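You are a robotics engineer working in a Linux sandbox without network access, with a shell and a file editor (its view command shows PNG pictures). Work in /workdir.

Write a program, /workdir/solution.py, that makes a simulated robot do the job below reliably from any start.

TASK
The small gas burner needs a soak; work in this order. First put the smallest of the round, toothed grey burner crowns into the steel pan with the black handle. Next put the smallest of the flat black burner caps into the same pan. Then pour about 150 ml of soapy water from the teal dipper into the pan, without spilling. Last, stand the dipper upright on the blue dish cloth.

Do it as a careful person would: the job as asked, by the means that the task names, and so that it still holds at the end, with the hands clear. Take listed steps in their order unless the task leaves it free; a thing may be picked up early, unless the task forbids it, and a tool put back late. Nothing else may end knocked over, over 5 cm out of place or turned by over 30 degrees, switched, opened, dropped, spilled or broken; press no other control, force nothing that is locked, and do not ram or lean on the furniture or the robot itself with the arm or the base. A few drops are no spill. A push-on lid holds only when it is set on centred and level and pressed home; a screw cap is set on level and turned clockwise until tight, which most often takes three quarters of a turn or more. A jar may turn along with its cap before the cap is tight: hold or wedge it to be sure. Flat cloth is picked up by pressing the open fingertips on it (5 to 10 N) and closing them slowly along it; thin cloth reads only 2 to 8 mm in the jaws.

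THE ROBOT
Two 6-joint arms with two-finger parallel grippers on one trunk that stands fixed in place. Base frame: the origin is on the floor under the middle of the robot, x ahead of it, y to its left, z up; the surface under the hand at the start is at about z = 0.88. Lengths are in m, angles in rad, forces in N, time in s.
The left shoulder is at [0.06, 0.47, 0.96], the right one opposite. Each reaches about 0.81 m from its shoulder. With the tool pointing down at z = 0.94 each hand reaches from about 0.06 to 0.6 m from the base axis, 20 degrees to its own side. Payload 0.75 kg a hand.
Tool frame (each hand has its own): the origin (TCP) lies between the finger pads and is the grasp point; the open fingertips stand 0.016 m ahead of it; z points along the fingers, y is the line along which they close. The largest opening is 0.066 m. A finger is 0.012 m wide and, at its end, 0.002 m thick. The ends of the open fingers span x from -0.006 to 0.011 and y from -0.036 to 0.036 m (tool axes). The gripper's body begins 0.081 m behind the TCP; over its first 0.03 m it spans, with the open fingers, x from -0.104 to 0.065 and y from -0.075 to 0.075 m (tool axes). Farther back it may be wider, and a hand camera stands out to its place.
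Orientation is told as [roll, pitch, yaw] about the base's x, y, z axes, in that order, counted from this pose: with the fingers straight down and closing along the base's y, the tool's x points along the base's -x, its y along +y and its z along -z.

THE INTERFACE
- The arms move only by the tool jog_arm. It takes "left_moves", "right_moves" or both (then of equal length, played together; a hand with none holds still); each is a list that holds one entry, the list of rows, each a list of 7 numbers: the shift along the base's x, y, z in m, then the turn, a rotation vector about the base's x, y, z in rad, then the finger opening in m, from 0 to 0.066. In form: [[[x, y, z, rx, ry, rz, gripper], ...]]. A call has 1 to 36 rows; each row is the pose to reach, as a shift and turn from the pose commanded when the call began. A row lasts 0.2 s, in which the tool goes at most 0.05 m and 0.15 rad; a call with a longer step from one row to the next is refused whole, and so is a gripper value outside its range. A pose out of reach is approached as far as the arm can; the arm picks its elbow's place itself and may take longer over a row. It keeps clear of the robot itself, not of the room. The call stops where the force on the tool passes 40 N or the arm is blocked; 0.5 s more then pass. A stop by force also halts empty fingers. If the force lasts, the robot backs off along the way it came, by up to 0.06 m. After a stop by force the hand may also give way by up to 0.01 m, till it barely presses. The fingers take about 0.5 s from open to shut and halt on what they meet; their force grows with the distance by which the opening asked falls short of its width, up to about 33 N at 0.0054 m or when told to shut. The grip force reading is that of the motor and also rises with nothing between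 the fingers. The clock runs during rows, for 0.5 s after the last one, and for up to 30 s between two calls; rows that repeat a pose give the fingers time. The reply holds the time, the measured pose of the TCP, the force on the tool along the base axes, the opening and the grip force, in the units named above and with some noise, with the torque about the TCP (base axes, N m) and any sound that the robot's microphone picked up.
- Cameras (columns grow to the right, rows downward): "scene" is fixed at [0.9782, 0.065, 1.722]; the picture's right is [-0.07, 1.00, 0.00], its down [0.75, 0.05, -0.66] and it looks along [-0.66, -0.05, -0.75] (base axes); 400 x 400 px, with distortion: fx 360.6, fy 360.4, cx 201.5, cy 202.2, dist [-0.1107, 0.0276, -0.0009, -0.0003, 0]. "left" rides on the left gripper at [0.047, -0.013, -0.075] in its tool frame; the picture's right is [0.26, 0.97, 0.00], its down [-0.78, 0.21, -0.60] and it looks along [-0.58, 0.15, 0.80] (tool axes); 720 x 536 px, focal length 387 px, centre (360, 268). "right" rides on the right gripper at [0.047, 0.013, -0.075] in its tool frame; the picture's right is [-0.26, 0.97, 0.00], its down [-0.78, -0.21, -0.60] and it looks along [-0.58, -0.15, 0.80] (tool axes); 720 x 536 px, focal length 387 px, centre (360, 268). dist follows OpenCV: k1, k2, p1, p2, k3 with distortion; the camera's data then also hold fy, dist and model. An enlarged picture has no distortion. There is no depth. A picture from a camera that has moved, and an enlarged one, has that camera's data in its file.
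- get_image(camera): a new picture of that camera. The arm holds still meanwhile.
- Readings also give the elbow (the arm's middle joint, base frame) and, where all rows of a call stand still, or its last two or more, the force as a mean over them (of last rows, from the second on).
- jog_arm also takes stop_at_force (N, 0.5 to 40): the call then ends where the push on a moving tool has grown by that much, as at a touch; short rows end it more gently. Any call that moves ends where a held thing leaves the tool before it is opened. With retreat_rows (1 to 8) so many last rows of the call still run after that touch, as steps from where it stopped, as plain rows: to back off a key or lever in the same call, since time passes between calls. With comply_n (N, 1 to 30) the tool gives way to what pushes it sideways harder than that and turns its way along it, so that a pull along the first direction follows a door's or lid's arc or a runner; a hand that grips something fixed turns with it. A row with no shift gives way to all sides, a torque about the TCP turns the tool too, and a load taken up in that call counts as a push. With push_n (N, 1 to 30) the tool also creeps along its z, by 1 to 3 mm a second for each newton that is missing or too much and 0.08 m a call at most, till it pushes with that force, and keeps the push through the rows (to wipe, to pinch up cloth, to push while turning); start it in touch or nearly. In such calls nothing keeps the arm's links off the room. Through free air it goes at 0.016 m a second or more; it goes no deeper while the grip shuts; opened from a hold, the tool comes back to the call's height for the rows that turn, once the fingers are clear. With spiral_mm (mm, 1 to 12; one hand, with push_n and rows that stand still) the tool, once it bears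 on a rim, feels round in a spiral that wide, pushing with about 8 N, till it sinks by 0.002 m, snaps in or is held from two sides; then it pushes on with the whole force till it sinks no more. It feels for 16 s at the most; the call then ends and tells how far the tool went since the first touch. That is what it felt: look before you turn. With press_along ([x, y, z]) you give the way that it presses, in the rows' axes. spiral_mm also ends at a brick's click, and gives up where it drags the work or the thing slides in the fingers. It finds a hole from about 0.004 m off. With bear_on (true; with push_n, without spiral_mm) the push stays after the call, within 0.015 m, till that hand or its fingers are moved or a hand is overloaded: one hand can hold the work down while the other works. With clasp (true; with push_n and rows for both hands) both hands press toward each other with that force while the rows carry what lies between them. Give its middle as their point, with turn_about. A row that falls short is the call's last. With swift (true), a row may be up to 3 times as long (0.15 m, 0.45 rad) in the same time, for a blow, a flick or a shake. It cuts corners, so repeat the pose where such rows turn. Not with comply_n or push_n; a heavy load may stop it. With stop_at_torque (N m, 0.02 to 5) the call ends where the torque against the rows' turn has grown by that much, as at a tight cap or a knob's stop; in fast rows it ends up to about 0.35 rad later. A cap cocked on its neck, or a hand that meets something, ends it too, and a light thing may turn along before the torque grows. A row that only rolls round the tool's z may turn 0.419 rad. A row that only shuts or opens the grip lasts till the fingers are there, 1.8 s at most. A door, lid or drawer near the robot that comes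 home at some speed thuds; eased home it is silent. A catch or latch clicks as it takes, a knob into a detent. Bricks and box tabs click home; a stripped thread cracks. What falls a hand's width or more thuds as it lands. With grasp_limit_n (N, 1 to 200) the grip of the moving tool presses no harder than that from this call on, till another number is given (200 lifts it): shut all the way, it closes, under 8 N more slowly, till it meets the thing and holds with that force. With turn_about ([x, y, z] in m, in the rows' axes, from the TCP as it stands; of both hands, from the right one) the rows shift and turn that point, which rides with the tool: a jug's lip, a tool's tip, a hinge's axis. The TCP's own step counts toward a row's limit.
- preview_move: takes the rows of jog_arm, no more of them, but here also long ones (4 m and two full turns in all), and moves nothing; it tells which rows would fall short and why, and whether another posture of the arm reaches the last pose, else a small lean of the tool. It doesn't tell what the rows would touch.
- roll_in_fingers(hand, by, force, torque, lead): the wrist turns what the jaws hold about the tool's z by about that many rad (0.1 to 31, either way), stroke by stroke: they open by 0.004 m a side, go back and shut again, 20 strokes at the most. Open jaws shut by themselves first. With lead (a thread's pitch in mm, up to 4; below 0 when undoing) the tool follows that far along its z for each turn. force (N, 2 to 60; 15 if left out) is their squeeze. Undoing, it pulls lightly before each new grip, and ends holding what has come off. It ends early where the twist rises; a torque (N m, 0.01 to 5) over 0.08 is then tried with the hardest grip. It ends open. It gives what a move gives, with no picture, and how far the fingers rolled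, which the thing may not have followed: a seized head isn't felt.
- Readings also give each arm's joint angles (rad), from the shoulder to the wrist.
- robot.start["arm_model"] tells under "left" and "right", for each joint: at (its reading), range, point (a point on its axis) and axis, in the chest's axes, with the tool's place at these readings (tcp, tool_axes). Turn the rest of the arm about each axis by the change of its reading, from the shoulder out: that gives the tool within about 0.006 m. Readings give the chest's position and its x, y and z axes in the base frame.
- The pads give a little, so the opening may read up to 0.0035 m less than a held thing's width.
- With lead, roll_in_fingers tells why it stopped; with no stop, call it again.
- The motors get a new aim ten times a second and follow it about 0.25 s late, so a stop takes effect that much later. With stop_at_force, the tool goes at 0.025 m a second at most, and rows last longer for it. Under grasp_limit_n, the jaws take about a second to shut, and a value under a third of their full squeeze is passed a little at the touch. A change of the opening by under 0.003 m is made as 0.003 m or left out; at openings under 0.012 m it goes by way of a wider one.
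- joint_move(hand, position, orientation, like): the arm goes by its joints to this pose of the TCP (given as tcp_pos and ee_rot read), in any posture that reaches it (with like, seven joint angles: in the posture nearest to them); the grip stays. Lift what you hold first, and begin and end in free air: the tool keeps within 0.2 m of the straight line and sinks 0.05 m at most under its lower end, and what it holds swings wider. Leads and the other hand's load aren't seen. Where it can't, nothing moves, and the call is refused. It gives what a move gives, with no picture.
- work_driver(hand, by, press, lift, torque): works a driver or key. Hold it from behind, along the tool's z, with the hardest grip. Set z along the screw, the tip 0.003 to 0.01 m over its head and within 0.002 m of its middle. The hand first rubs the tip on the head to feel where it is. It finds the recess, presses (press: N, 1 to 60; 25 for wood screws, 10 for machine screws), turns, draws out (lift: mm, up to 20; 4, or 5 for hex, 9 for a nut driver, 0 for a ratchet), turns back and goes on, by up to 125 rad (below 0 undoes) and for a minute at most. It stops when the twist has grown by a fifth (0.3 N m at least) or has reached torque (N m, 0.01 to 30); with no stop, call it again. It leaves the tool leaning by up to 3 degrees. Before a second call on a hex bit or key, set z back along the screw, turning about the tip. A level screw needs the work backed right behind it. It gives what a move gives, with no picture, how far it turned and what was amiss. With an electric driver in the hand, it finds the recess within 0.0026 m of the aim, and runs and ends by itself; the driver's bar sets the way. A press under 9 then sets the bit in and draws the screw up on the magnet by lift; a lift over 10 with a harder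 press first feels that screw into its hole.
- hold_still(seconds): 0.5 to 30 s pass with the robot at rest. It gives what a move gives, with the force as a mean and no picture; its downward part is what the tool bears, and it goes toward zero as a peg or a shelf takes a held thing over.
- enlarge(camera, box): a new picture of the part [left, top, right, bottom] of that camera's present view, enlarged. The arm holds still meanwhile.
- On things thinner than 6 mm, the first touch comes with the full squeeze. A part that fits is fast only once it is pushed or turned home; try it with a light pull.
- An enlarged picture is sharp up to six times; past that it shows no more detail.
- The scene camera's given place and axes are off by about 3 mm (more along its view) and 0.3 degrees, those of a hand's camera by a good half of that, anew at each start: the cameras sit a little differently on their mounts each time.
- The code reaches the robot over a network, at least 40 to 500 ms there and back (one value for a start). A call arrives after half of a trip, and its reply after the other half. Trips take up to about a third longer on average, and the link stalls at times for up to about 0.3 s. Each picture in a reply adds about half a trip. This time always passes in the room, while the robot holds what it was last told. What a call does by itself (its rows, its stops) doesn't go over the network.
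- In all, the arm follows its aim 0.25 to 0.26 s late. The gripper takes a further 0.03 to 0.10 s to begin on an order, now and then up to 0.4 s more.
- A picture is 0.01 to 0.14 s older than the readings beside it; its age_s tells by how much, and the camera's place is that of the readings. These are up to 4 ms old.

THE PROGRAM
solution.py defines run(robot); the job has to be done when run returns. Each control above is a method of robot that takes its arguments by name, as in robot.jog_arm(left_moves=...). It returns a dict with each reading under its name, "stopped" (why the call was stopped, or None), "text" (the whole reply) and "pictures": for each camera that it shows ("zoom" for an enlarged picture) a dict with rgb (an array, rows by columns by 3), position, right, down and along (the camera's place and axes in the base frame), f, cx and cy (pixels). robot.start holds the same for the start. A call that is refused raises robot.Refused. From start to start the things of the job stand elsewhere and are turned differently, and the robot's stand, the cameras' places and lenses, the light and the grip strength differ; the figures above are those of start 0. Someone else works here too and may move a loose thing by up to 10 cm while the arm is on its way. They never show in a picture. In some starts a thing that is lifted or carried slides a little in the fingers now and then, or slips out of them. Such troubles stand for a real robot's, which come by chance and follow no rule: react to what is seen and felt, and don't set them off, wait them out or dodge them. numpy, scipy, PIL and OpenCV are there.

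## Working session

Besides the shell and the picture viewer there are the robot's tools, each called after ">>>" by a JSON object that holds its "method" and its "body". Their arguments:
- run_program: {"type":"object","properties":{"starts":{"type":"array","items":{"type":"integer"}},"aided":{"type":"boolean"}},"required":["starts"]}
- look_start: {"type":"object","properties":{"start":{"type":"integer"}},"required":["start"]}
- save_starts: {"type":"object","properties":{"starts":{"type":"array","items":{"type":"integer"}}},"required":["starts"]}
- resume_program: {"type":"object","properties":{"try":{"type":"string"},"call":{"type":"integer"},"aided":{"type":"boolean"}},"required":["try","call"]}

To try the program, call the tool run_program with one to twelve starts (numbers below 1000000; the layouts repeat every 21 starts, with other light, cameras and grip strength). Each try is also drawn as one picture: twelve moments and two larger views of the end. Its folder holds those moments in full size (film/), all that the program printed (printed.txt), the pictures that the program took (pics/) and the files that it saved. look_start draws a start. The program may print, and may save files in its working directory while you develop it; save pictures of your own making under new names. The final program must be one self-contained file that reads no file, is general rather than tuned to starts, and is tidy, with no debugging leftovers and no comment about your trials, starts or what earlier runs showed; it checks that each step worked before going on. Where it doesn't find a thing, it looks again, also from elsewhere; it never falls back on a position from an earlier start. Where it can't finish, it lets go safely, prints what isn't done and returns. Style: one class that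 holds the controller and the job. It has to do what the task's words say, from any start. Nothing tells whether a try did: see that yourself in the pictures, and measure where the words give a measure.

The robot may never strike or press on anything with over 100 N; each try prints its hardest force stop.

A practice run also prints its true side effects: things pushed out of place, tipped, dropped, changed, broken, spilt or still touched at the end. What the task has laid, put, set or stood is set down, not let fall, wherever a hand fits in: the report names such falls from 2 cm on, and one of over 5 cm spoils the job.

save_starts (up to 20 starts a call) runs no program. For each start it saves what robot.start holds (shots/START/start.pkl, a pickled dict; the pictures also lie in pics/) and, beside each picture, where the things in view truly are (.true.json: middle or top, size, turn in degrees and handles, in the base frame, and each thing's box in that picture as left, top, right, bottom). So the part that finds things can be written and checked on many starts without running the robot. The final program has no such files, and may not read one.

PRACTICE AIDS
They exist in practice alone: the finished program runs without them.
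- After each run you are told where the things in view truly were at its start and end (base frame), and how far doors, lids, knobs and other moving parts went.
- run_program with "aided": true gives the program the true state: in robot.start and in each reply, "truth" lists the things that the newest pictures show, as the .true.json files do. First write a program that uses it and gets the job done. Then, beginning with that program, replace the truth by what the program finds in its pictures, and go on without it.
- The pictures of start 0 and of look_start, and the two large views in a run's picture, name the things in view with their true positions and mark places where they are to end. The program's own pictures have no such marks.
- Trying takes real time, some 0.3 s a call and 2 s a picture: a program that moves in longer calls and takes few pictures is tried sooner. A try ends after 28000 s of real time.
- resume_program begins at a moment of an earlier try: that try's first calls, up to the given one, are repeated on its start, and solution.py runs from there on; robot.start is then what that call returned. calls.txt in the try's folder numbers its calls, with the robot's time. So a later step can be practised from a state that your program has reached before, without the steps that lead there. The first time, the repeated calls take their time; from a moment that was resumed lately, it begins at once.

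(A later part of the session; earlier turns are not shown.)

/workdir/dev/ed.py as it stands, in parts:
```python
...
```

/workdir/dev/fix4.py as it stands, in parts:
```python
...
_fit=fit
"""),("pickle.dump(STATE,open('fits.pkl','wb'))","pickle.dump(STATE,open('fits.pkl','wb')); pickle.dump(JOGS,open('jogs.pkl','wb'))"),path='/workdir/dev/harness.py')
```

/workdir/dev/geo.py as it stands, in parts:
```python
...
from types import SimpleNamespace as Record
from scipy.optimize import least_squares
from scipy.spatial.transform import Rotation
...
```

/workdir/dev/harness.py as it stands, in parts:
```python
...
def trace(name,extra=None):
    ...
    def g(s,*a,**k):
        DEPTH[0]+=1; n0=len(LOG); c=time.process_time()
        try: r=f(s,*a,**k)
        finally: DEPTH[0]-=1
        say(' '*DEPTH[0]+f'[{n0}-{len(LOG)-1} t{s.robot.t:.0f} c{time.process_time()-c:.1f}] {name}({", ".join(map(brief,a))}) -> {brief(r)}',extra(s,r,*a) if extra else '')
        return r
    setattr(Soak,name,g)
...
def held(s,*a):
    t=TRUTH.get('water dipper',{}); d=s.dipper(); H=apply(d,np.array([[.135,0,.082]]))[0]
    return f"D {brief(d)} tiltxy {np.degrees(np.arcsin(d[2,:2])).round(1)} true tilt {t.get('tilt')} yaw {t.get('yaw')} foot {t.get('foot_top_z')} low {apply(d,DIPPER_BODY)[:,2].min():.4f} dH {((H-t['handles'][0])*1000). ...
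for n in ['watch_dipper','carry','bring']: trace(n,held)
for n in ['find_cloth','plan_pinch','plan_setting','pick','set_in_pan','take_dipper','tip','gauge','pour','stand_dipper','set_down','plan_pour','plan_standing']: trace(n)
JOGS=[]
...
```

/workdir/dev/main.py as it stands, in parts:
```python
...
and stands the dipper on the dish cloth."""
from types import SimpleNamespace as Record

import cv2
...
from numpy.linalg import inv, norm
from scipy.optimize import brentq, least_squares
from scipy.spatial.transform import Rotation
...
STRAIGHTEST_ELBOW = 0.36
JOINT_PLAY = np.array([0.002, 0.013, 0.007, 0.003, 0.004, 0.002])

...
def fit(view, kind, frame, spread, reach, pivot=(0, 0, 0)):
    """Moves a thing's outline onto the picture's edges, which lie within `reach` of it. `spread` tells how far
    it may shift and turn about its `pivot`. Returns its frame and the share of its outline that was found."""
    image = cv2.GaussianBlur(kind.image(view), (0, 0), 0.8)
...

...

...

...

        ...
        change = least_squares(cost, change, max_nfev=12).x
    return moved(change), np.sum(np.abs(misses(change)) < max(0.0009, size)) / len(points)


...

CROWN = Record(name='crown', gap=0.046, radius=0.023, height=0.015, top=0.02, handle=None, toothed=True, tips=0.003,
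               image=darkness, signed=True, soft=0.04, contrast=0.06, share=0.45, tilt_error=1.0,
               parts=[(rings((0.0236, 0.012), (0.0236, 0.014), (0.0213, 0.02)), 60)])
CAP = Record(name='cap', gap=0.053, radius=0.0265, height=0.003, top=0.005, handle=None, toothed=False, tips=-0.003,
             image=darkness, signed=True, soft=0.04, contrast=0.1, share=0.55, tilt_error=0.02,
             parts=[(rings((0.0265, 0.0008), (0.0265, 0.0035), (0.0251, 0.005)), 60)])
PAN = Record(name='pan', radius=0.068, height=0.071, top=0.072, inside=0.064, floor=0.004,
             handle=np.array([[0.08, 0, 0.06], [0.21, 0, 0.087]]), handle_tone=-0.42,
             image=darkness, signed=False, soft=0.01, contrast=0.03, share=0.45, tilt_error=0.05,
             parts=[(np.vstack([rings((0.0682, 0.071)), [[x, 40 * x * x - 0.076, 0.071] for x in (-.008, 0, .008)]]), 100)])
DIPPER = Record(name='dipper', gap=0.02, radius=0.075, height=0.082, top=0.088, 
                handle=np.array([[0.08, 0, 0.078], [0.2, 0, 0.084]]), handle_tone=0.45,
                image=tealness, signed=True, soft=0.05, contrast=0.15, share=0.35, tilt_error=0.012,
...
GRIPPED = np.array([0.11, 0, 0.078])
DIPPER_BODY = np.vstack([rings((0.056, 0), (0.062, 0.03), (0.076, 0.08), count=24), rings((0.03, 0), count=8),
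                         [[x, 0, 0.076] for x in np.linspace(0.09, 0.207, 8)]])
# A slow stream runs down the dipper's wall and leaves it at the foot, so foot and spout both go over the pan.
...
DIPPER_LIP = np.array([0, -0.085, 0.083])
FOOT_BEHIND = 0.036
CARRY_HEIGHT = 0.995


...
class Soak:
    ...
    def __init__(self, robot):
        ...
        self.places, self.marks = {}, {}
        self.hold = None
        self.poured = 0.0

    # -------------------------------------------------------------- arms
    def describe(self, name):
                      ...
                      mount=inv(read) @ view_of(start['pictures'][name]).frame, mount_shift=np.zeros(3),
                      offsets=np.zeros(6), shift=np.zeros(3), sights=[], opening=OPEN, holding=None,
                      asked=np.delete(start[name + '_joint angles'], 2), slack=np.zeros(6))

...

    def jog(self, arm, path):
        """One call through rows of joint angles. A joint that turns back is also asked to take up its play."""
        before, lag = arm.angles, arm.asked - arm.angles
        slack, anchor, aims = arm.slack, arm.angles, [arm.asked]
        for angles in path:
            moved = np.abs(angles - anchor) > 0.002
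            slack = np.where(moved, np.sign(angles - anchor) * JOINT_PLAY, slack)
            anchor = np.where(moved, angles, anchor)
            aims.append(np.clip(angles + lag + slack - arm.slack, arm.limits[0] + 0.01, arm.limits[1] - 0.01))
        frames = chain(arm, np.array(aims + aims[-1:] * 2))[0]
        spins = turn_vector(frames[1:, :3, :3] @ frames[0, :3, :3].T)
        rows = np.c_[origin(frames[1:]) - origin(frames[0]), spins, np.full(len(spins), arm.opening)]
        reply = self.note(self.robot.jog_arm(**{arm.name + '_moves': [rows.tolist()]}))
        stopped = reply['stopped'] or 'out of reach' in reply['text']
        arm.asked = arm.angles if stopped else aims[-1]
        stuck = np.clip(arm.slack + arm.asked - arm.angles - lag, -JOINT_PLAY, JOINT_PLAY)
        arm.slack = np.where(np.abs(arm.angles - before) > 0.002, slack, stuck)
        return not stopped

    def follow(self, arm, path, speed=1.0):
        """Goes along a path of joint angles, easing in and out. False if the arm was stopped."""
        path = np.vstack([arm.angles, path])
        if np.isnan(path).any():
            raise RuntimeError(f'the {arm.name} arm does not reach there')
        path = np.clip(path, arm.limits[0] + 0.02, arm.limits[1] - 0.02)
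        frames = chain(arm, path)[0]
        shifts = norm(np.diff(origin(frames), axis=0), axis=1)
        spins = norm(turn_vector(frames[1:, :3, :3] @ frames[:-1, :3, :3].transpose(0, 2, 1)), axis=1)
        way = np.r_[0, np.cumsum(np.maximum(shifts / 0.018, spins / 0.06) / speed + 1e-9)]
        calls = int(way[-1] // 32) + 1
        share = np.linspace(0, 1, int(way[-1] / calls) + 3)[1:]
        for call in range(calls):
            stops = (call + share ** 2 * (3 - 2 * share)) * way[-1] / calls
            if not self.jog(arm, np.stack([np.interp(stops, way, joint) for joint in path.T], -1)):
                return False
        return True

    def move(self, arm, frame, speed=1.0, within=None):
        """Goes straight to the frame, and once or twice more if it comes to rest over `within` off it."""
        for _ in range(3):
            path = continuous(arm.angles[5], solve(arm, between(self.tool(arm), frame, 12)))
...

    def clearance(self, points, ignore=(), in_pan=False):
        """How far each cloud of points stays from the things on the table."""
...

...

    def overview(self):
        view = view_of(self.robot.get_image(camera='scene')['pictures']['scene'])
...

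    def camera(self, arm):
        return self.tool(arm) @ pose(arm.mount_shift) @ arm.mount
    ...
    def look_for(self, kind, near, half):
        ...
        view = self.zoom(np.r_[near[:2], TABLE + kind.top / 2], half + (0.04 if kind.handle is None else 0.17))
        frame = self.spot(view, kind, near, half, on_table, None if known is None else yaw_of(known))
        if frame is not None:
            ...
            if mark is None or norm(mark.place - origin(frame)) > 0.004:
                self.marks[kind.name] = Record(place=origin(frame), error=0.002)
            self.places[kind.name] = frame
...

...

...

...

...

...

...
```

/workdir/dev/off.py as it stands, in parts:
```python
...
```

View /tmp/m.png

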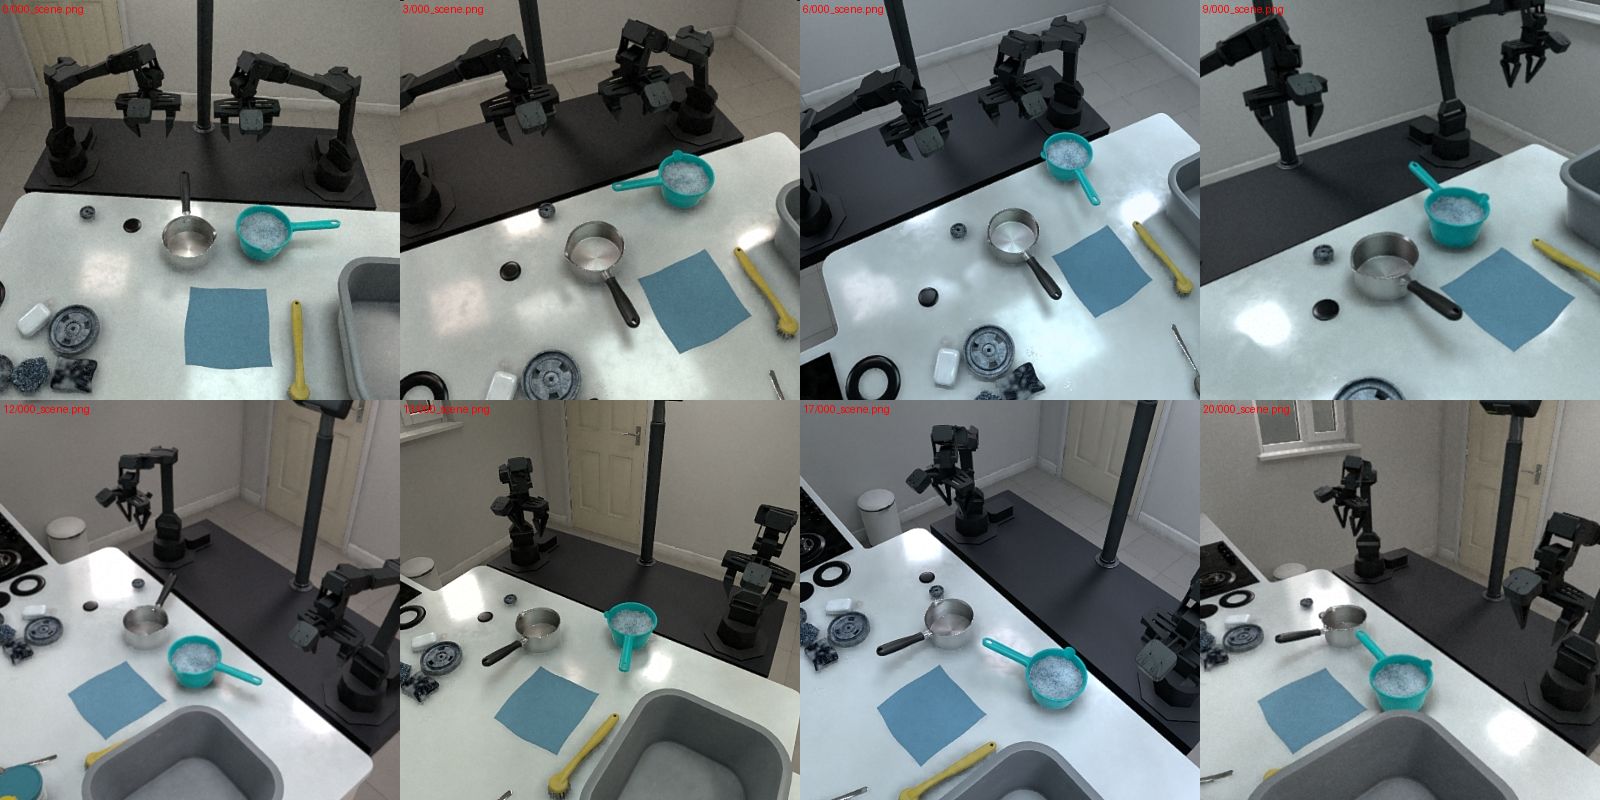

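```bash
cd /workdir/dev && cp main.py main_v1.py && cat > fix5.py <<'E'
from ed import *
edit(
("from types import SimpleNamespace as Record\n","from contextlib import suppress\nfrom types import SimpleNamespace as Record\n"),
("JOINT_PLAY = np.array([0.002, 0.013, 0.007, 0.003, 0.004, 0.002])",
 "BENT_ELBOW = 1.15\nJOINT_PLAY = np.array([0.002, 0.016, 0.006, 0.003, 0.003, 0.002])\nLOADED_PLAY = np.array([0.003, 0.017, 0.009, 0.003, 0.006, 0.002])\nTRIES = 6"),
("    return moved(change), np.sum(np.abs(misses(change)) < max(0.0009, size)) / len(points)",
 "    visible = max(sample(view.free, pixels[None]).sum(), 0.6 * len(points))\n    return moved(change), np.sum(np.abs(misses(change)) < max(0.0009, size)) / visible"),
("the share of its outline that was found","the share of its visible outline that was found"),
("handle=None, toothed=True, tips=0.003,\n               image=darkness, signed=True, soft=0.04, contrast=0.06, share=0.45, tilt_error=1.0,",
 "handle=None, toothed=True,\n               tips=0.004, pitch=0.375, most_tilt=0.1,\n               image=darkness, signed=True, soft=0.04, contrast=0.06, share=0.35, tilt_error=1.0,"),
("handle=None, toothed=False, tips=-0.003,\n","handle=None, toothed=False,\n             tips=-0.003, pitch=0.0, most_tilt=0.37,\n"),
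("contrast=0.03, share=0.45, tilt_error=0.05","contrast=0.03, share=0.55, tilt_error=0.05"),
("top=0.088, \n","top=0.088,\n"),
("FOOT_BEHIND = 0.036\nCARRY_HEIGHT = 0.995\n","FOOT_BEHIND = 0.024\nCARRY_HEIGHT = 1.0\nDRY_TILT = 0.2\n# The water stands over the lip before it runs: about so many millilitres stay in beyond what a level allows.\nHELD_BACK = 140.0\n"),
("""        self.hold = None
        self.poured = 0.0
""","""        self.hold = None
        self.held_back, self.full, self.poured, self.tipped = HELD_BACK, None, 0.0, 0.0
"""),
("opening=OPEN, holding=None,\n","opening=OPEN, holding=None, taken=None,\n"),
)
swap("    def jog(self, arm, path):","    def clearance(self",'''    def jog(self, arm, path):
        """One call through rows of joint angles. A joint that turns back is also asked to take up its play.
        False if the arm was stopped."""
        reach = norm((origin(self.tool(arm)) - arm.points[1])[:2])
        play = (LOADED_PLAY if arm.holding is DIPPER else JOINT_PLAY) * [1, reach / 0.4, 1, 1, 1, 1]
        before, lag = arm.angles, arm.asked - arm.angles
        slack, anchor, aims = arm.slack, arm.angles, [arm.asked]
        for angles in path:
            moved = np.abs(angles - anchor) > 0.002
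            slack = np.where(moved, np.sign(angles - anchor) * play, slack)
            anchor = np.where(moved, angles, anchor)
            aims.append(np.clip(angles + lag + slack - arm.slack, arm.limits[0] + 0.01, arm.limits[1] - 0.01))
        frames = chain(arm, np.array(aims + aims[-1:] * 2))[0]
        spins = turn_vector(frames[1:, :3, :3] @ frames[0, :3, :3].T)
        rows = np.c_[origin(frames[1:]) - origin(frames[0]), spins, np.full(len(spins), arm.opening)]
        reply = self.note(self.robot.jog_arm(**{arm.name + '_moves': [rows.tolist()]}))
        stopped = reply['stopped'] or 'out of reach' in reply['text']
        arm.asked = arm.angles if stopped else aims[-1]
        stuck = np.clip(arm.slack + arm.asked - arm.angles - lag, -play, play)
        arm.slack = np.where(np.abs(arm.angles - before) > 0.002, slack, stuck)
        self.check_load(arm)
        return not stopped

    @staticmethod
    def check_load(arm):
        if arm.holding and arm.gap < 0.004:
            kind, arm.holding = arm.holding, None
            raise RuntimeError(f'the {kind.name} slipped out of the hand')

    def glide(self, arm, path, speed):
        """Goes along a path of joint angles, easing in and out. False if the arm was stopped."""
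        path = np.clip(np.vstack([arm.angles, path]), arm.limits[0] + 0.02, arm.limits[1] - 0.02)
        frames = chain(arm, path)[0]
        shifts = norm(np.diff(origin(frames), axis=0), axis=1)
        spins = norm(turn_vector(frames[1:, :3, :3] @ frames[:-1, :3, :3].transpose(0, 2, 1)), axis=1)
        way = np.r_[0, np.cumsum(np.maximum(shifts / 0.018, spins / 0.06) / speed + 1e-9)]
        calls = int(way[-1] // 32) + 1
        share = np.linspace(0, 1, int(way[-1] / calls) + 3)[1:]
        stops = (np.arange(calls)[:, None] + share ** 2 * (3 - 2 * share)) * way[-1] / calls
        return all(self.jog(arm, np.stack([np.interp(row, way, joint) for joint in path.T], -1)) for row in stops)

    def follow(self, arm, path, speed=1.0):
        """Goes to the end of a path. A stretched arm's own friction can stop it; it then goes on more slowly."""
        if np.isnan(path).any():
            raise RuntimeError(f'the {arm.name} arm does not reach there')
        for slower in (1, 2, 3):
            if self.glide(arm, path, speed / slower):
                return
            if arm.angles[2] > BENT_ELBOW:
                break
            path = path[np.argmin(norm(path - arm.angles, axis=1)):]
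        raise RuntimeError(f'the {arm.name} arm was stopped')

    def move(self, arm, frame, speed=1.0, within=None):
        """Goes straight to the frame, and once or twice more if it comes to rest over `within` off it."""
        for _ in range(3):
            self.follow(arm, continuous(arm.angles[5], solve(arm, between(self.tool(arm), frame, 12))), speed)
            miss = inv(frame) @ self.tool(arm)
            if within is None or max(norm(origin(miss)), 0.1 * norm(turn_vector(miss[:3, :3]))) < within:
                return

    def travel(self, arm, frame):
        """Goes to the frame by way of a height that clears everything on the table."""
        stops = [arm.angles]
        for end in (self.tool(arm), frame):
            lifts = np.linspace(max(0, TRAVEL_HEIGHT - end[2, 3]), 0, 8)
            angles = solve(arm, pose(lifts[:, None] * UP) @ end)
            stops += list(angles[margin(arm, angles) > 0.05][:1])
        stops.append(solve(arm, frame)[0])
        self.follow(arm, np.vstack([np.linspace(a, b, 12) for a, b in zip(stops, stops[1:])]))

    @staticmethod
    def before(arm, frame, back):
        """The tool's frame `back` before the given one, pitched and twisted no more than the joints need."""
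        changes = block(0, np.arange(10) * -0.05, np.arange(-5, 6) * 0.05)
        frames = frame @ pose(rotation=turn(changes @ HANDLE_ROTATION)) @ pose(-UP * back)
        score = 20 * np.minimum(margin(arm, solve(arm, frames)), 0.05) - norm(changes, axis=1)
        return frames[np.argmax(score)]

    def withdraw(self, arm):
        """Draws a hand that is down among the things back along its fingers."""
        if self.tool(arm)[2, 3] < 0.97 and arm.holding is not DIPPER:
            self.move(arm, self.before(arm, self.tool(arm), 0.1), 0.5)

    def grip(self, arm, opening):
        arm.opening, arm.holding = float(np.clip(opening, 0, OPEN)), None
        self.note(self.robot.jog_arm(**{arm.name + '_moves': [[[0, 0, 0, 0, 0, 0, arm.opening]] * 5]}))

    def grasp(self, arm, kind, place):
        """Shuts the fingers on the thing that stands at the place."""
        self.grip(arm, 0)
        if abs(arm.gap - kind.gap) > 0.009:
            self.grip(arm, OPEN)
            raise RuntimeError(f'the fingers missed the {kind.name}')
        arm.holding, arm.taken, self.hold = kind, place, inv(self.tool(arm)) @ place
        del self.places[kind.name]

    def wait(self, seconds):
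        self.note(self.robot.hold_still(seconds=seconds))

    def park(self, arm):
        """Takes the hand out of the scene camera's way."""
        if arm.holding is DIPPER:
            self.carry(standing((0.4, 0.22), 2.4, CARRY_HEIGHT))
        else:
            self.travel(arm, pose([0.26, arm.points[1][1], 1.13], TOOL_DOWN))

''')
swap("    def overview(self):","    def camera(self",'''    def scene_view(self, picture):
        view = view_of(picture)
        view.frame = pose(self.scene_shift) @ view.frame
        for arm in (self.left, self.right):
            for part in hand_parts(arm.gap):
                cover(view, apply(self.tool(arm), part), 3)
        return view

    def overview(self):
        return self.scene_view(self.robot.get_image(camera='scene')['pictures']['scene'])

    def zoom(self, point, half):
        """An enlarged picture from the scene camera of what lies within `half` of the point."""
        size = self.scene.rgb.shape[0]
        width = int(np.clip(2 * half / pixel_size(self.scene, point), size / 6, size))
        corner = np.clip(project(self.scene, point) - width / 2, 0, size - width).astype(int).tolist()
        reply = self.robot.enlarge(camera='scene', box=corner + [corner[0] + width, corner[1] + width])
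        return self.scene_view(reply['pictures']['zoom'])

''')
edit(
("""        frame = self.spot(view, kind, near, half, on_table,""","""        if self.left.holding:
            cover(view, apply(self.dipper(), DIPPER_BOWL), 3)
        frame = self.spot(view, kind, near, half, on_table,"""),
("Record(place=origin(frame), error=0.002)","Record(place=origin(frame), error=0.004 if kind is CROWN else 0.002)"),
("""DIPPER_BODY = np.vstack([rings((0.056, 0), (0.062, 0.03), (0.076, 0.08), count=24), rings((0.03, 0), count=8),
                         [[x, 0, 0.076] for x in np.linspace(0.09, 0.207, 8)]])""",
"""DIPPER_BOWL = np.vstack([rings((0.056, 0), (0.062, 0.03), (0.076, 0.08), count=24), rings((0.03, 0), count=8)])
DIPPER_BODY = np.vstack([DIPPER_BOWL, block(np.linspace(0.09, 0.207, 8), 0, 0.076)])"""),
)
swap("    def find(self, kind):","    def in_pan(self",'''    def find(self, kind):
        """Finds a thing wherever it stands: at its last place, in the whole scene, and else with the hands."""
        known = self.places.get(kind.name)
        if known is not None and self.look_for(kind, origin(known), 0.03):
            return
        middle, half = (np.array([0.5, 0, TABLE]), 0.6) if known is None else (origin(known), 0.2)
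        for _ in range(2):
            places = candidates(self.overview(), kind, middle, half)
            places = [place for place in places if 0.17 < place[0] < 0.75 and not self.in_pan(place, kind)]
            if any(self.look_for(kind, place, 0.02) for place in places[:8]):
                return
            self.park(self.left)
            self.park(self.right)
        arm = self.left if kind is DIPPER else self.right
        places = arm.points[1] + np.vstack([reach * heading(np.sign(-arm.points[1][1]) * np.array([0.1, 0.5, 0.9, 1.2]))
                                            for reach in (0.3, 0.48)])
        likeliest = origin(self.places['pan']) if known is None and 'pan' in self.places else middle
        for place in sorted(places * [1, 1, 0] + UP * TABLE, key=lambda place: norm(place - likeliest)):
            if self.peer(arm, place, 0.22) and self.sight(arm, kind, place, 0.15):
                return
        self.places.pop(kind.name, None)
        raise RuntimeError(f'the {kind.name} is nowhere to be seen')

''')
edit(("""        return good.any() and self.travel(arm, frames[np.argmax(good)])
""","""        if good.any():
            self.travel(arm, frames[np.argmax(good)])
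        return good.any()
"""),("Brings the hand where its camera sees the point between the fingertips.","Brings the hand where its camera sees the point between the fingertips. False if it cannot."))
swap("    def find_cloth(self):","def run(robot):",'''    def see_cloth(self):
        """The middle of the blue cloth as the scene camera shows it now, or None."""
        view, step = self.overview(), 0.004
        if self.left.holding or 'dipper' in self.places:
            cover(view, apply(self.dipper() if self.left.holding else self.places['dipper'], DIPPER_BOWL), 2)
        cells = level_grid((0.55, 0), TABLE, 0.55, step)
        colours, free = sample(view.rgb, project(view, cells)), sample(view.free, project(view, cells))
        shade = colours.mean(2) * free
        white = np.median(colours[shade > np.percentile(shade[shade > 0], 60)], axis=0)
        red, green, blue = np.moveaxis(colours / white, 2, 0)
        votes = np.float32(free * np.where((red < 0.72 * blue) & (red > 0.45 * blue) & (green < 0.93 * blue) & (blue > 0.3), 1, -0.3))
        around = level_grid((0, 0), 0, 0.148, step)
        squares = [np.float32(np.abs(around @ turn(UP * yaw)).max(-1) < CLOTH_SIDE / 2) for yaw in np.arange(16) * np.pi / 32]
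        score = np.max([cv2.filter2D(votes, -1, square / square.sum()) for square in squares], axis=0)
        return cells[score > score.max() - 0.005].mean(0) if score.max() > 0.15 else None

    def find_cloth(self):
        middle = self.see_cloth()
        if middle is None:
            self.park(self.left)
            self.park(self.right)
            middle = self.see_cloth()
        if middle is None:
            raise RuntimeError('the cloth is nowhere to be seen')
        return middle

    # -------------------------------------------------------------- crown and cap

    def plan_pinch(self, kind):
        """The tool's frame for taking a part from the table, with level fingertips clear of its neighbours."""
        arm, place = self.right, origin(self.places[kind.name])
        yaws, pitches, _ = block(np.arange(-12, 12) * np.pi / 12, np.arange(-5, 6) * 0.125, 0).T
        rotations = turn(yaws[:, None] * UP) @ turn(pitches[:, None] * [0, 1, 0]) @ TOOL_DOWN
        lowest = np.sign(-rotations[:, 2, 0].round(3))
        tips = np.c_[0.002 + 0.004 * lowest, 0 * lowest, 0 * lowest + 0.016]
        frames = pose(place + UP * kind.tips, rotations) @ pose(-tips)
        angles = solve(arm, frames)
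        reach = np.minimum(margin(arm, angles), margin(arm, solve(arm, pose(UP * 0.11) @ frames)))
        room = self.clearance(apply(frames, hand(OPEN)), ignore=[kind.name])
        score = 30 * np.minimum(room, 0.03) + 3 * np.minimum(reach, 0.2) - np.abs(np.abs(pitches) - kind.pitch)
        score -= 0.05 * np.abs(np.nan_to_num(angles[:, 5])) + 0.1 * (pitches < 0)
        best = np.argmax(np.where(reach > 0.03, score, -np.inf))
        if reach[best] <= 0.03 or room[best] < -0.003:
            raise RuntimeError(f'the hand cannot get at the {kind.name}')
        return inv(pose(place)) @ frames[best]

    def close_in(self, arm, kind, aim, backs):
        """Goes down to a thing step by step, seeing after each step that it is still there."""
        self.travel(arm, aim(self.places[kind.name], backs[0]))
        for back in backs:
            place = self.places[kind.name]
            self.move(arm, aim(place, back), 0.5, 0.003)
            if not self.sight(arm, kind) or apart(place, self.places[kind.name]) > 0.015:
                raise RuntimeError(f'the {kind.name} is not where it was')

    def pick(self, kind):
        """Takes the part from the table."""
        arm = self.right
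        self.grip(arm, OPEN)
        self.find(kind)
        pinch = self.plan_pinch(kind)

        def aim(place, back=0.0):
            return pose(origin(place) + UP * back) @ pinch

        self.close_in(arm, kind, aim, (0.11, 0.06, kind.top + 0.012 - kind.tips))
        place = self.places[kind.name]
        self.move(arm, aim(place, kind.top + 0.008 - kind.tips), 0.3, 0.0012)
        with suppress(RuntimeError):
            self.move(arm, aim(place), 0.3)
            if self.tool(arm)[2, 3] - aim(place)[2, 3] > 0.002 - min(kind.tips, 0):
                self.move(arm, aim(place), 0.3)
        self.grasp(arm, kind, standing(origin(self.tool(arm) @ inv(pinch))))
        self.move(arm, pose(UP * 0.09) @ self.tool(arm), 0.6)

    def plan_setting(self, kind):
        """The tool's frame for letting a part go just over the pan's floor, beside what lies there already.
        The hand leans so that its fingers, which widen upward, stay clear of the rim."""
        arm, pan = self.right, origin(self.places['pan'])
        aside = np.arctan2(*(pan - arm.points[1])[1::-1]) + np.pi / 2
        other = self.places.get('crown') if kind is CAP else None
        directions = aside + (np.array([0, np.pi]) if other is None else np.arange(12) * np.pi / 6)
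        spots = np.vstack([heading(directions) * radius for radius in (0, 0.012, 0.02, 0.026, 0.032)])
        worth = norm(spots, axis=1) if other is None else np.minimum(norm((pan + spots - origin(other))[:, :2], axis=1), 0.055)
        tilts = block(np.arange(-4, 5) * 0.09, np.arange(-4, 5) * 0.09, 0)
        tilts = tilts[norm(tilts, axis=1) < kind.most_tilt]
        spins = turn(np.arange(18)[:, None] * UP * np.pi / 9)
        rotations = (turn(tilts)[:, None] @ spins @ self.hold[:3, :3].T).reshape(-1, 3, 3)
        part = rings((kind.radius, kind.top - 0.008 * (kind is CROWN)), (0.01, 0), count=12)
        body = np.vstack([hand(arm.gap + 0.007), apply(self.hold, part)])
        turned = pose(-rotations @ origin(self.hold) * [1, 1, 0], rotations)
        turned[:, 2, 3] = TABLE + PAN.floor + 0.004 - apply(turned, body)[..., 2].min(1)
        frames = np.array([pose(pan * [1, 1, 0] + spot) @ turned for spot in spots])
        room = np.array([self.clearance(apply(row, body), ignore=['crown', 'cap'], in_pan=True) for row in frames])
        score = worth[:, None] + 2.5 * np.minimum(room, 0.005) - 0.008 * np.repeat(norm(tilts, axis=1), len(spins))
        order = np.argsort(-score.ravel())[:6000]
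        for batch in np.array_split(order, 20):
            ends = frames.reshape(-1, 4, 4)[batch]
            reach = np.minimum(margin(arm, solve(arm, ends)), margin(arm, solve(arm, ends @ pose(-UP * 0.1))))
            if reach.max() > 0.06:
                return pose(-pan) @ ends[np.argmax(reach > 0.06)]
        raise RuntimeError('the hand cannot get into the pan')

    def pan_moved(self):
        """True if the scene camera now shows the pan away from its last place."""
        pan = self.places['pan']
        return self.look_for(PAN, origin(pan), 0.12) and apart(pan, self.places['pan']) > 0.005

    def set_in_pan(self, kind):
        """Carries the part into the pan and lets it go there."""
        arm = self.right
        self.find(PAN)
        goal = pose(origin(self.places['pan'])) @ self.plan_setting(kind)
        self.travel(arm, goal @ pose(-UP * 0.1))
        self.move(arm, goal @ pose(-UP * 0.085), 0.5, 0.002)
        if self.pan_moved():
            raise RuntimeError('the pan is not where it was')
        self.move(arm, goal @ pose(-UP * 0.03), 0.4, 0.002)
        self.move(arm, goal, 0.3, 0.003)
        if self.tool(arm)[2, 3] - goal[2, 3] > 0.01:
            raise RuntimeError(f'the {kind.name} does not get down to the floor of the pan')
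        self.grip(arm, arm.gap + 0.008)
        self.move(arm, goal @ pose(-UP * 0.1), 0.4)

    def lies_in_pan(self, kind):
        """Looks into the pan for the part, from another side if need be."""
        arm = self.right
        self.grip(arm, OPEN)
        for twist in (0.0, 1.2, -1.2):
            if self.peer(arm, origin(self.places['pan']), 0.2, twist, 0.15):
                self.sight(arm, PAN)
                spread = (0.01, 0.01, 0.008, 0.15, 0.15, 0.05)
                frame = self.spot(self.hand_view(arm), kind, origin(self.places['pan']), 0.045, spread, height=TABLE + PAN.floor)
                if frame is not None:
                    self.places[kind.name] = frame
                    return True
        return False

    def put_in_pan(self, kind):
        if self.right.holding is not kind:
            if kind.name not in self.places and self.lies_in_pan(kind):
                return
            self.pick(kind)
        self.set_in_pan(kind)
        if not self.lies_in_pan(kind):
            raise RuntimeError(f'the {kind.name} is not to be seen in the pan')

    # -------------------------------------------------------------- the dipper

    def take_dipper(self):
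        """Takes the dipper by its handle and lifts it just off the table."""
        arm = self.left

        def aim(place, back):
            return self.before(arm, place @ HANDLE_GRIP, back)

        self.park(self.right)
        self.grip(arm, OPEN)
        self.find(PAN)
        self.find(DIPPER)
        if len(arm.sights) < 3:
            self.learn_arm(arm, DIPPER, 0.17)
        self.close_in(arm, DIPPER, aim, (0.13, 0.085))
        place = self.places['dipper']
        for back in (0.045, 0.0):
            self.move(arm, aim(place, back), 0.4, 0.002)
            if self.look_for(DIPPER, origin(place), 0.12) and apart(place, self.places['dipper']) > 0.012:
                raise RuntimeError('the dipper is not where it was')
        self.grasp(arm, DIPPER, self.places['dipper'])
        self.watch_dipper()
        inward = heading(np.arctan2(*(arm.points[1] - origin(self.tool(arm)))[1::-1]))
        lifted = pose(UP * 0.028 + np.arange(4)[:, None] * 0.015 * inward) @ self.tool(arm)
        self.move(arm, lifted[np.argmax(np.minimum(margin(arm, solve(arm, lifted)), 0.08))], 0.15, 0.006)
        self.hold = self.hold @ pose(GRIPPED, turn([0, -0.06, 0])) @ pose(-GRIPPED)
        self.watch_dipper()

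    def dipper(self):
        return self.tool(self.left) @ self.hold

    def watch_dipper(self):
        """Sees how the dipper hangs in the hand. Returns the picture, or None if it does not show that."""
        expected = self.dipper()
        view = self.zoom(apply(expected, np.array([[0.02, 0, 0.055]]))[0], 0.115)
        frame, share = fit(view, DIPPER, expected, (0.004, 0.004, 0.004, 0.06, 0.06, 0.04), 0.008, GRIPPED)
        if share < DIPPER.share:
            return None
        self.hold = inv(self.tool(self.left)) @ frame
        return view

    def room_for(self, frames):
        """The left arm's joint angles with the dipper at the frames, and how far it then stays from the pan."""
        arm, shape = self.left, frames.shape[:-2]
        angles = solve(arm, frames @ inv(self.hold)).reshape(*shape, 6)
        body = apply(frames, np.vstack([DIPPER_BODY, apply(inv(self.hold), hand(0.02)[::3])]))
        return angles, self.clearance(body, ignore=['crown', 'cap'])

    def bring(self, frames, speed):
        arm = self.left
        self.follow(arm, continuous(arm.angles[5], solve(arm, frames @ inv(self.hold))), speed)

    def steady(self, frame, within=0.003):
        """Brings the dipper itself to a frame near by, however it now hangs in the hand."""
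        self.watch_dipper()
        self.move(self.left, frame @ inv(self.hold), 0.3, within)

    def carry(self, goal):
        """Takes the level dipper over the pan's height to the goal, by a way that the wrist can follow."""
        arm, now = self.left, self.dipper()
        start, share = np.r_[origin(now), yaw_of(now)], np.linspace(0, 1, 10)[1:, None]
        ways, detours = [], []
        for laps in (0, -np.sign(wrap(yaw_of(goal) - start[3]))):
            end = np.r_[origin(goal), start[3] + wrap(yaw_of(goal) - start[3]) + 2 * np.pi * laps]
            above = np.r_[end[:2], max(end[2], CARRY_HEIGHT), end[3]]
            for x, y, part in block((-0.1, -0.05, 0), (-0.06, 0, 0.06), (0, 0.15, 0.3)):
                stops = [start, np.r_[start[:2] + (x, y), max(start[2], CARRY_HEIGHT), start[3] + part * (end[3] - start[3])],
                         above, end]
                ways.append(np.vstack([a + share * (b - a) for a, b in zip(stops, stops[1:])]))
                detours.append(2 * np.hypot(x, y) + (0.1 + part) * abs(end[3] - start[3]) / 4)
        ways = np.array(ways)
        frames = pose(ways[..., :3], turn(ways[..., 3].reshape(-1, 1) * UP).reshape(*ways.shape[:2], 3, 3))
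        angles, room = self.room_for(frames)
        reach = margin(arm, continuous(arm.angles[5], angles))
        score = 10 * np.minimum(reach, 0.12) + 60 * np.minimum(room, 0.025) + np.minimum(np.nan_to_num(angles[..., 2]), 1)
        best = np.argmax(score.min(1) + score.mean(1) - detours)
        if reach[best].min() < -0.02 or room[best].min() < 0:
            raise RuntimeError('there is no way to carry the dipper')
        self.bring(frames[best], 0.6)

    def pouring(self, azimuth, tilts):
        """The dipper's frames with its foot just over the pan, tilted to its spout."""
        tilts = np.atleast_1d(tilts)
        heights = np.interp(tilts, (0, DRY_TILT), (CARRY_HEIGHT, TABLE + PAN.top + 0.012))
        feet = origin(self.places['pan']) * [1, 1, 0] - FOOT_BEHIND * heading(azimuth) + heights[:, None] * UP
        return pose(feet, turn(UP * (azimuth + np.pi / 2)) @ turn(tilts[:, None] * [1, 0, 0])) @ pose(-DIPPER_FOOT)

    def plan_pour(self):
        """The direction to pour in: free of the pan's handle, easy on the arm and open to the scene camera."""
        azimuths = np.radians(np.arange(-40, 111, 10))
        angles, room = self.room_for(np.array([self.pouring(azimuth, np.arange(7) * 0.11) for azimuth in azimuths]))
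        camera = np.arctan2(*(origin(self.scene.frame) - origin(self.places['pan']))[1::-1])
        score = 10 * np.minimum(margin(self.left, angles), 0.2) + 200 * np.minimum(room, 0.008)
        score = (score + 3 * np.minimum(np.nan_to_num(angles[..., 2]), 1.35)).min(1)
        score += 1.5 * np.minimum(np.abs(wrap(azimuths + np.pi / 2 - camera)), 1.0) - 0.1 * np.abs(azimuths - 0.4)
        return azimuths[np.argmax(score)]

    def hover(self, azimuth):
        """Holds the dipper level over the pan, and sees that the pan is still there."""
        pan, level = self.places['pan'], self.pouring(azimuth, 0)[0]
        if apart(self.dipper(), level) > 0.02:
            self.carry(level)
        self.steady(level)
        if not self.look_for(PAN, origin(pan), 0.12):
            self.park(self.left)
            self.find(PAN)
        if apart(pan, self.places['pan']) > 0.005 or apart(self.dipper(), level) > 0.02:
            raise RuntimeError('the pan is not where it was')

    def gauge(self):
        """Millilitres in the level dipper, read from the water's edge on its far wall."""
        for _ in range(3):
            self.wait(2.0)
            view = self.watch_dipper()
            if view is not None:
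                line = water_line(view, self.dipper())
                if np.isfinite(line).sum() >= 12:
                    return water_below(0, UP * np.nanpercentile(line, 30))
        raise RuntimeError('the water in the dipper is not to be seen')

    def tilt_for(self, kept):
        """The tilt at which so many millilitres stay in the dipper."""
        tilts = np.linspace(1.3, 0.05, 126)
        return np.interp(kept - self.held_back, [water_below(tilt, DIPPER_LIP) for tilt in tilts], tilts)

    def tip(self, azimuth, dry, tilt):
        """Tips the dipper to the tilt, slowly from where it is still `dry`, lets it run off and rights it."""
        self.bring(self.pouring(azimuth, np.linspace(0, dry, 8)), 0.5)
        self.steady(self.pouring(azimuth, dry)[0])
        if self.pan_moved():
            raise RuntimeError('the pan is not where it was')
        self.bring(self.pouring(azimuth, np.linspace(dry, tilt, 8)), 0.1)
        self.wait(6.0)
        self.watch_dipper()
        self.tipped = np.arcsin(self.dipper()[2, 1])
        self.bring(self.pouring(azimuth, np.linspace(tilt, dry, 8)), 0.5)
        self.wait(2.0)
        self.bring(self.pouring(azimuth, np.linspace(dry, 0, 8)), 0.5)

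    def pour(self):
        """Pours a little less than is wanted, measures what has left the dipper and makes up the rest."""
        if not self.left.holding:
            self.take_dipper()
        self.pan_moved()
        azimuth = self.plan_pour()
        for _ in range(TRIES):
            self.hover(azimuth)
            water = self.gauge()
            self.full = self.full or water
            self.poured = self.full - water
            if self.poured > WANTED_ML - 12:
                return
            if self.tipped:
                self.held_back = np.clip(water - water_below(self.tipped, DIPPER_LIP), HELD_BACK - 50, HELD_BACK + 50)
            tilt = self.tilt_for(self.full - WANTED_ML + (0 if self.tipped else 10))
            self.tip(azimuth, max(self.tilt_for(water) - 0.08, DRY_TILT), tilt)
        raise RuntimeError('the water does not run as it should')

    def plan_standing(self, place):
        """The dipper's frame at the place, turned so that the arm reaches it well and clear of the pan."""
        yaws = np.radians(np.arange(60, 241, 10))
        frames = pose(place, turn(yaws[:, None] * UP))[:, None] @ pose(np.array([0, 0.05, 0.12])[:, None] * UP)
        angles, room = self.room_for(frames)
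        score = 2 * np.minimum(margin(self.left, angles), 0.6).min(1) + 60 * np.minimum(room, 0.03).min(1)
        return frames[np.argmax(score - 0.3 * np.abs(yaws - 2.6)), 0]

    def set_down(self, goal):
        """Lowers the dipper from just over the goal till it stands, and lets it go."""
        arm = self.left
        for height in (0.02, 0.006):
            self.steady(pose(UP * height) @ goal, 0.004)
        for _ in range(2):
            self.watch_dipper()
            with suppress(RuntimeError):
                self.move(arm, pose(-UP * 0.005) @ goal @ inv(self.hold), 0.12)
            self.watch_dipper()
            if self.dipper()[2, 3] < TABLE + 0.005:
                break
        self.places['dipper'] = standing(origin(self.dipper()), yaw_of(self.dipper()))
        self.grip(arm, OPEN)
        self.withdraw(arm)

    def stand_dipper(self):
        if not self.left.holding:
            self.take_dipper()
        goal = self.plan_standing(self.find_cloth())
        self.carry(pose(UP * 0.05) @ goal)
        cloth = self.see_cloth()
        if cloth is None or norm(cloth - origin(goal)) > 0.025:
            raise RuntimeError('the cloth is not where it was')
        self.set_down(goal)
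        self.park(self.left)
        self.find(DIPPER)
        if norm(self.find_cloth() - origin(self.places['dipper'])) > 0.04:
            raise RuntimeError('the dipper does not stand on the cloth')

    # -------------------------------------------------------------- the job

    def survey(self):
        """Finds the things of the job and learns how the right arm's readings err."""
        self.park(self.left)
        self.find(DIPPER)
        self.range_scene()
        for kind in (DIPPER, PAN, CAP, CROWN):
            self.find(kind)
        self.learn_arm(self.right, CAP, 0.15)
        if self.peer(self.right, origin(self.places['pan']), 0.2, 0.0, 0.15):
            self.sight(self.right, PAN)

    def persist(self, step):
        """Does a step. Where it goes wrong, the hands draw back and it begins anew from what is then seen."""
        for tries_left in reversed(range(TRIES)):
            try:
                return step()
            except (RuntimeError, self.robot.Refused) as trouble:
                if not tries_left:
                    raise
                print(f'Trying again: {trouble}.')
            for arm in (self.left, self.right):
                with suppress(RuntimeError, self.robot.Refused):
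                    self.withdraw(arm)

    def let_go(self, arm):
        """Puts what the hand holds back where it was taken from, and takes the hand clear."""
        self.withdraw(arm)
        if arm.holding is DIPPER:
            self.carry(pose(UP * 0.04) @ arm.taken)
            self.set_down(arm.taken)
        elif arm.holding:
            self.travel(arm, pose(UP * 0.06) @ arm.taken @ inv(self.hold))
            self.move(arm, pose(UP * 0.002) @ arm.taken @ inv(self.hold), 0.3)
            self.grip(arm, OPEN)
            self.withdraw(arm)
        self.park(arm)

    def run(self):
        steps = [('find the things', self.survey),
                 ('put the crown into the pan', lambda: self.put_in_pan(CROWN)),
                 ('put the cap into the pan', lambda: self.put_in_pan(CAP)),
                 ('pour the water', self.pour),
                 ('stand the dipper on the cloth', self.stand_dipper)]
        try:
            while steps:
                self.persist(steps[0][1])
                del steps[0]
            print(f'Done; about {self.poured:.0f} ml were poured.')
        except (RuntimeError, self.robot.Refused) as trouble:
            for arm in (self.left, self.right):
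                with suppress(RuntimeError, self.robot.Refused):
                    self.persist(lambda: self.let_go(arm))
            print(f'Gave up, as {trouble}; {self.poured:.0f} ml were poured. Not done: {", ".join(name for name, _ in steps)}.')


''')
edit(("from scipy.optimize import brentq, least_squares","from scipy.optimize import least_squares"))
E
python3 fix5.py && python3 -c "import main" && python3 - <<'E'
import re
h=open('/workdir/dev/harness.py').read()
h=h.replace("""        try: r=f(s,*a,**k)
        finally""","""        try: r=f(s,*a,**k)
        except RuntimeError as e:
            say(' '*(DEPTH[0]-1)+f'[{n0}-{len(LOG)-1} t{s.robot.t:.0f}] {name}({", ".join(map(brief,a))}) !! {e}'); raise
        finally""")
h=h.replace("for n in ['find_cloth','plan_pinch','plan_setting','pick','set_in_pan','take_dipper','tip','gauge','pour','stand_dipper','set_down','plan_pour','plan_standing']: trace(n)",
"""for n in ['plan_pinch','plan_setting','pick','set_in_pan','take_dipper','pour','stand_dipper','set_down','plan_pour','plan_standing','find','survey','put_in_pan','hover']: trace(n)
trace('see_cloth',lambda s,r:f'true {true_place("cloth")}')
trace('tip',lambda s,*a:f'tipped {np.degrees(s.tipped):.2f}')
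trace('gauge',lambda s,r:f'poured {(s.full or r)-r:.0f} held_back {r-water_below(s.tipped,DIPPER_LIP):.0f}')
trace('range_scene',lambda s,r:f'{s.scene_shift}')""")
h=h.replace("""    finally:
        open('trace.txt'""","""    finally:
        if s is not None and 'pan' in s.places and 'experiment' not in globals(): s.zoom(origin(s.places['pan'])+UP*.03,.09); STATE.append((len(LOG)-1,'end',s.scene_shift,s.places))
        open('trace.txt'""")
h=h.replace("""    return f"D {brief(d)}""","""    if 'handles' not in t: return f'D {brief(d)} gap {s.left.gap}'
    return f"D {brief(d)}""")
open('/workdir/dev/harness.py','w').write(h)
E
cat > t7.py <<'E'
from off import *
import time
for k in range(21):
    s,T=soak(k); a=s.left; D=s.places.pop('dipper'); t0=time.time()
    st,_=shot(k); s.overview=lambda: s.scene_view(st['pictures']['scene'])
    s.places['dipper']=D; c=s.see_cloth(); del s.places['dipper']
    m=lambda F: margin(a,solve(a,F))[0]
    gs=[s.before(a,D@HANDLE_GRIP,b) for b in (.13,.085,.045,0)]
    dev=[round(float(norm(turn_vector((inv(D@HANDLE_GRIP)@g)[:3,:3]))),2) for g in gs]
    s.hold=inv(gs[-1])@D@pose(GRIPPED, turn([0, -0.07, 0])) @ pose(-GRIPPED); a.holding=DIPPER
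    a.angles=solve(a,pose(UP*.028)@gs[-1])[0]
    out=[]
    def bring(fr,sp):
        q=continuous(a.angles[5],solve(a,fr@inv(s.hold))); a.angles=q[-1]
        out.append(f'via {(origin(fr[8])-origin(D))[:2].round(2)} m {margin(a,q).min():.2f} q3 {q[:,2].min():.2f} r {s.room_for(fr)[1].min():.3f}')
    s.bring=bring
    try:
        az=s.plan_pour(); s.carry(s.pouring(az,0)[0])
        q,r=s.room_for(s.pouring(az,np.arange(7)*.1))
        q0=a.angles; D=s.dipper(); s.park(a); a.angles=q0
        g=s.plan_standing(T['cloth'][0]); s.carry(pose(UP*.04)@g)
        print(k,((c-T['cloth'][0])[:2]*1000).round(),dev,'az',round(np.degrees(az)),f'q3 {q[:,2].min():.2f}','cloth',round(np.degrees(yaw_of(g))),' | '.join(out),f'{time.time()-t0:.1f}s')
    except RuntimeError as e: print(k,e,out)
E
python3 t7.py
```

```text
0 [ 4. -7.] [0.0, 0.0, 0.0, 0.0] az 20 q3 1.49 cloth 150 via [-0.    0.01] m 0.82 q3 1.62 r 0.037 | via [0. 0.] m 0.89 q3 1.62 r 0.037 | via [0. 0.] m 0.71 q3 1.15 r 0.037 0.6s
1 [4. 1.] [0.0, 0.0, 0.0, 0.0] az 30 q3 1.27 cloth 150 via [-0.   -0.01] m 0.14 q3 1.21 r 0.048 | via [0. 0.] m 0.82 q3 1.27 r 0.048 | via [0. 0.] m 0.71 q3 1.14 r 0.048 0.6s
2 [6. 3.] [0.0, 0.0, 0.0, 0.0] az 30 q3 1.27 cloth 150 via [-0.    0.01] m 0.73 q3 1.27 r 0.048 | via [0. 0.] m 0.82 q3 1.27 r 0.048 | via [0. 0.] m 0.71 q3 1.15 r 0.048 0.6s
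3 [4. 1.] [0.11, 0.0, 0.0, 0.0] az 30 q3 1.27 cloth 150 via [-0.   -0.01] m 0.23 q3 1.27 r 0.048 | via [0. 0.] m 0.82 q3 1.27 r 0.048 | via [0. 0.] m 0.71 q3 1.14 r 0.048 0.6s
4 [12.  1.] [0.0, 0.0, 0.0, 0.0] az 30 q3 1.42 cloth 150 via [-0.01 -0.  ] m 0.85 q3 1.42 r 0.039 | via [0. 0.] m 0.89 q3 1.42 r 0.039 | via [0. 0.] m 0.71 q3 1.14 r 0.039 0.6s
5 [0. 1.] [0.0, 0.0, 0.0, 0.0] az 30 q3 1.27 cloth 150 via [0.   0.01] m 0.64 q3 1.27 r 0.048 | via [0. 0.] m 0.82 q3 1.27 r 0.048 | via [0. 0.] m 0.71 q3 1.15 r 0.048 0.6s
6 [-4.  1.] [0.15, 0.0, 0.0, 0.0] az 20 q3 1.51 cloth 150 via [ 0.01 -0.06] m 0.11 q3 1.35 r 0.048 | via [0. 0.] m 0.89 q3 1.69 r 0.048 | via [0. 0.] m 0.86 q3 1.40 r 0.048 0.6s
7 [-8. -1.] [0.0, 0.0, 0.0, 0.0] az 40 q3 1.41 cloth 150 via [-0.    0.01] m 0.53 q3 1.41 r 0.048 | via [0. 0.] m 0.89 q3 1.41 r 0.048 | via [0. 0.] m 0.80 q3 1.29 r 0.047 0.6s
8 [ 4. -1.] [0.0, 0.0, 0.0, 0.0] az 30 q3 1.27 cloth 150 via [-0.    0.01] m 0.82 q3 1.27 r 0.048 | via [0. 0.] m 0.82 q3 1.27 r 0.048 | via [0. 0.] m 0.71 q3 1.15 r 0.048 0.6s
9 [ 2. -1.] [0.0, 0.0, 0.0, 0.0] az 30 q3 1.27 cloth 150 via [-0.01  0.  ] m 0.82 q3 1.27 r 0.048 | via [0. 0.] m 0.82 q3 1.27 r 0.048 | via [0. 0.] m 0.71 q3 1.14 r 0.048 0.6s
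10 [0. 7.] [0.0, 0.0, 0.0, 0.0] az 30 q3 1.27 cloth 150 via [-0.01  0.  ] m 0.82 q3 1.27 r 0.048 | via [0. 0.] m 0.83 q3 1.27 r 0.048 | via [0. 0.] m 0.71 q3 1.15 r 0.048 0.6s
11 [0. 1.] [0.0, 0.0, 0.0, 0.0] az 30 q3 1.27 cloth 150 via [-0. -0.] m 0.33 q3 1.27 r 0.048 | via [0. 0.] m 0.82 q3 1.27 r 0.048 | via [0. 0.] m 0.71 q3 1.15 r 0.048 0.6s
12 [ 0. -3.] [0.0, 0.0, 0.0, 0.0] az 30 q3 1.17 cloth 150 via [-0.    0.01] m 0.76 q3 1.17 r 0.036 | via [0. 0.] m 0.76 q3 1.17 r 0.036 | via [0. 0.] m 0.58 q3 0.94 r 0.036 0.6s
13 [0. 7.] [0.0, 0.0, 0.0, 0.0] az 30 q3 1.27 cloth 150 via [0.01 0.  ] m 0.14 q3 1.13 r 0.048 | via [0. 0.] m 0.82 q3 1.27 r 0.048 | via [0. 0.] m 0.71 q3 1.15 r 0.048 0.6s
14 [7. 2.] [0.0, 0.0, 0.0, 0.0] az 30 q3 1.27 cloth 150 via [0.   0.01] m 0.53 q3 1.27 r 0.048 | via [0. 0.] m 0.82 q3 1.27 r 0.048 | via [0. 0.] m 0.71 q3 1.14 r 0.048 0.6s
15 [-2.  1.] [0.0, 0.0, 0.0, 0.0] az 20 q3 1.51 cloth 150 via [-0.01  0.  ] m 0.75 q3 1.69 r 0.048 | via [0. 0.] m 0.89 q3 1.69 r 0.048 | via [0. 0.] m 0.86 q3 1.40 r 0.048 0.6s
16 [-7.  8.] [0.0, 0.0, 0.0, 0.0] az 20 q3 1.41 cloth 150 via [0.   0.01] m 0.47 q3 1.57 r 0.036 | via [0. 0.] m 0.89 q3 1.57 r 0.039 | via [0. 0.] m 0.80 q3 1.29 r 0.042 0.6s
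17 [ 0. -7.] [0.27, 0.15, 0.0, 0.0] az 30 q3 1.27 cloth 150 via [0.   0.05] m 0.12 q3 1.03 r 0.048 | via [0. 0.] m 0.82 q3 1.27 r 0.048 | via [0. 0.] m 0.71 q3 1.14 r 0.048 0.6s
18 [0. 3.] [0.0, 0.0, 0.0, 0.0] az 30 q3 1.49 cloth 150 via [0. 0.] m 0.38 q3 1.49 r 0.048 | via [0. 0.] m 0.89 q3 1.49 r 0.048 | via [0. 0.] m 0.80 q3 1.29 r 0.048 0.6s
19 [0. 5.] [0.0, 0.0, 0.0, 0.0] az 30 q3 1.49 cloth 150 via [-0.   -0.01] m 0.19 q3 1.30 r 0.048 | via [0. 0.] m 0.89 q3 1.49 r 0.048 | via [0. 0.] m 0.80 q3 1.29 r 0.048 0.6s
20 [ 1. -4.] [0.38, 0.22, 0.1, 0.0] az 30 q3 1.24 cloth 150 via [-0.05  0.05] m 0.13 q3 0.75 r 0.048 | via [0. 0.] m 0.80 q3 1.24 r 0.048 | via [0. 0.] m 0.71 q3 1.15 r 0.047 0.6s
```

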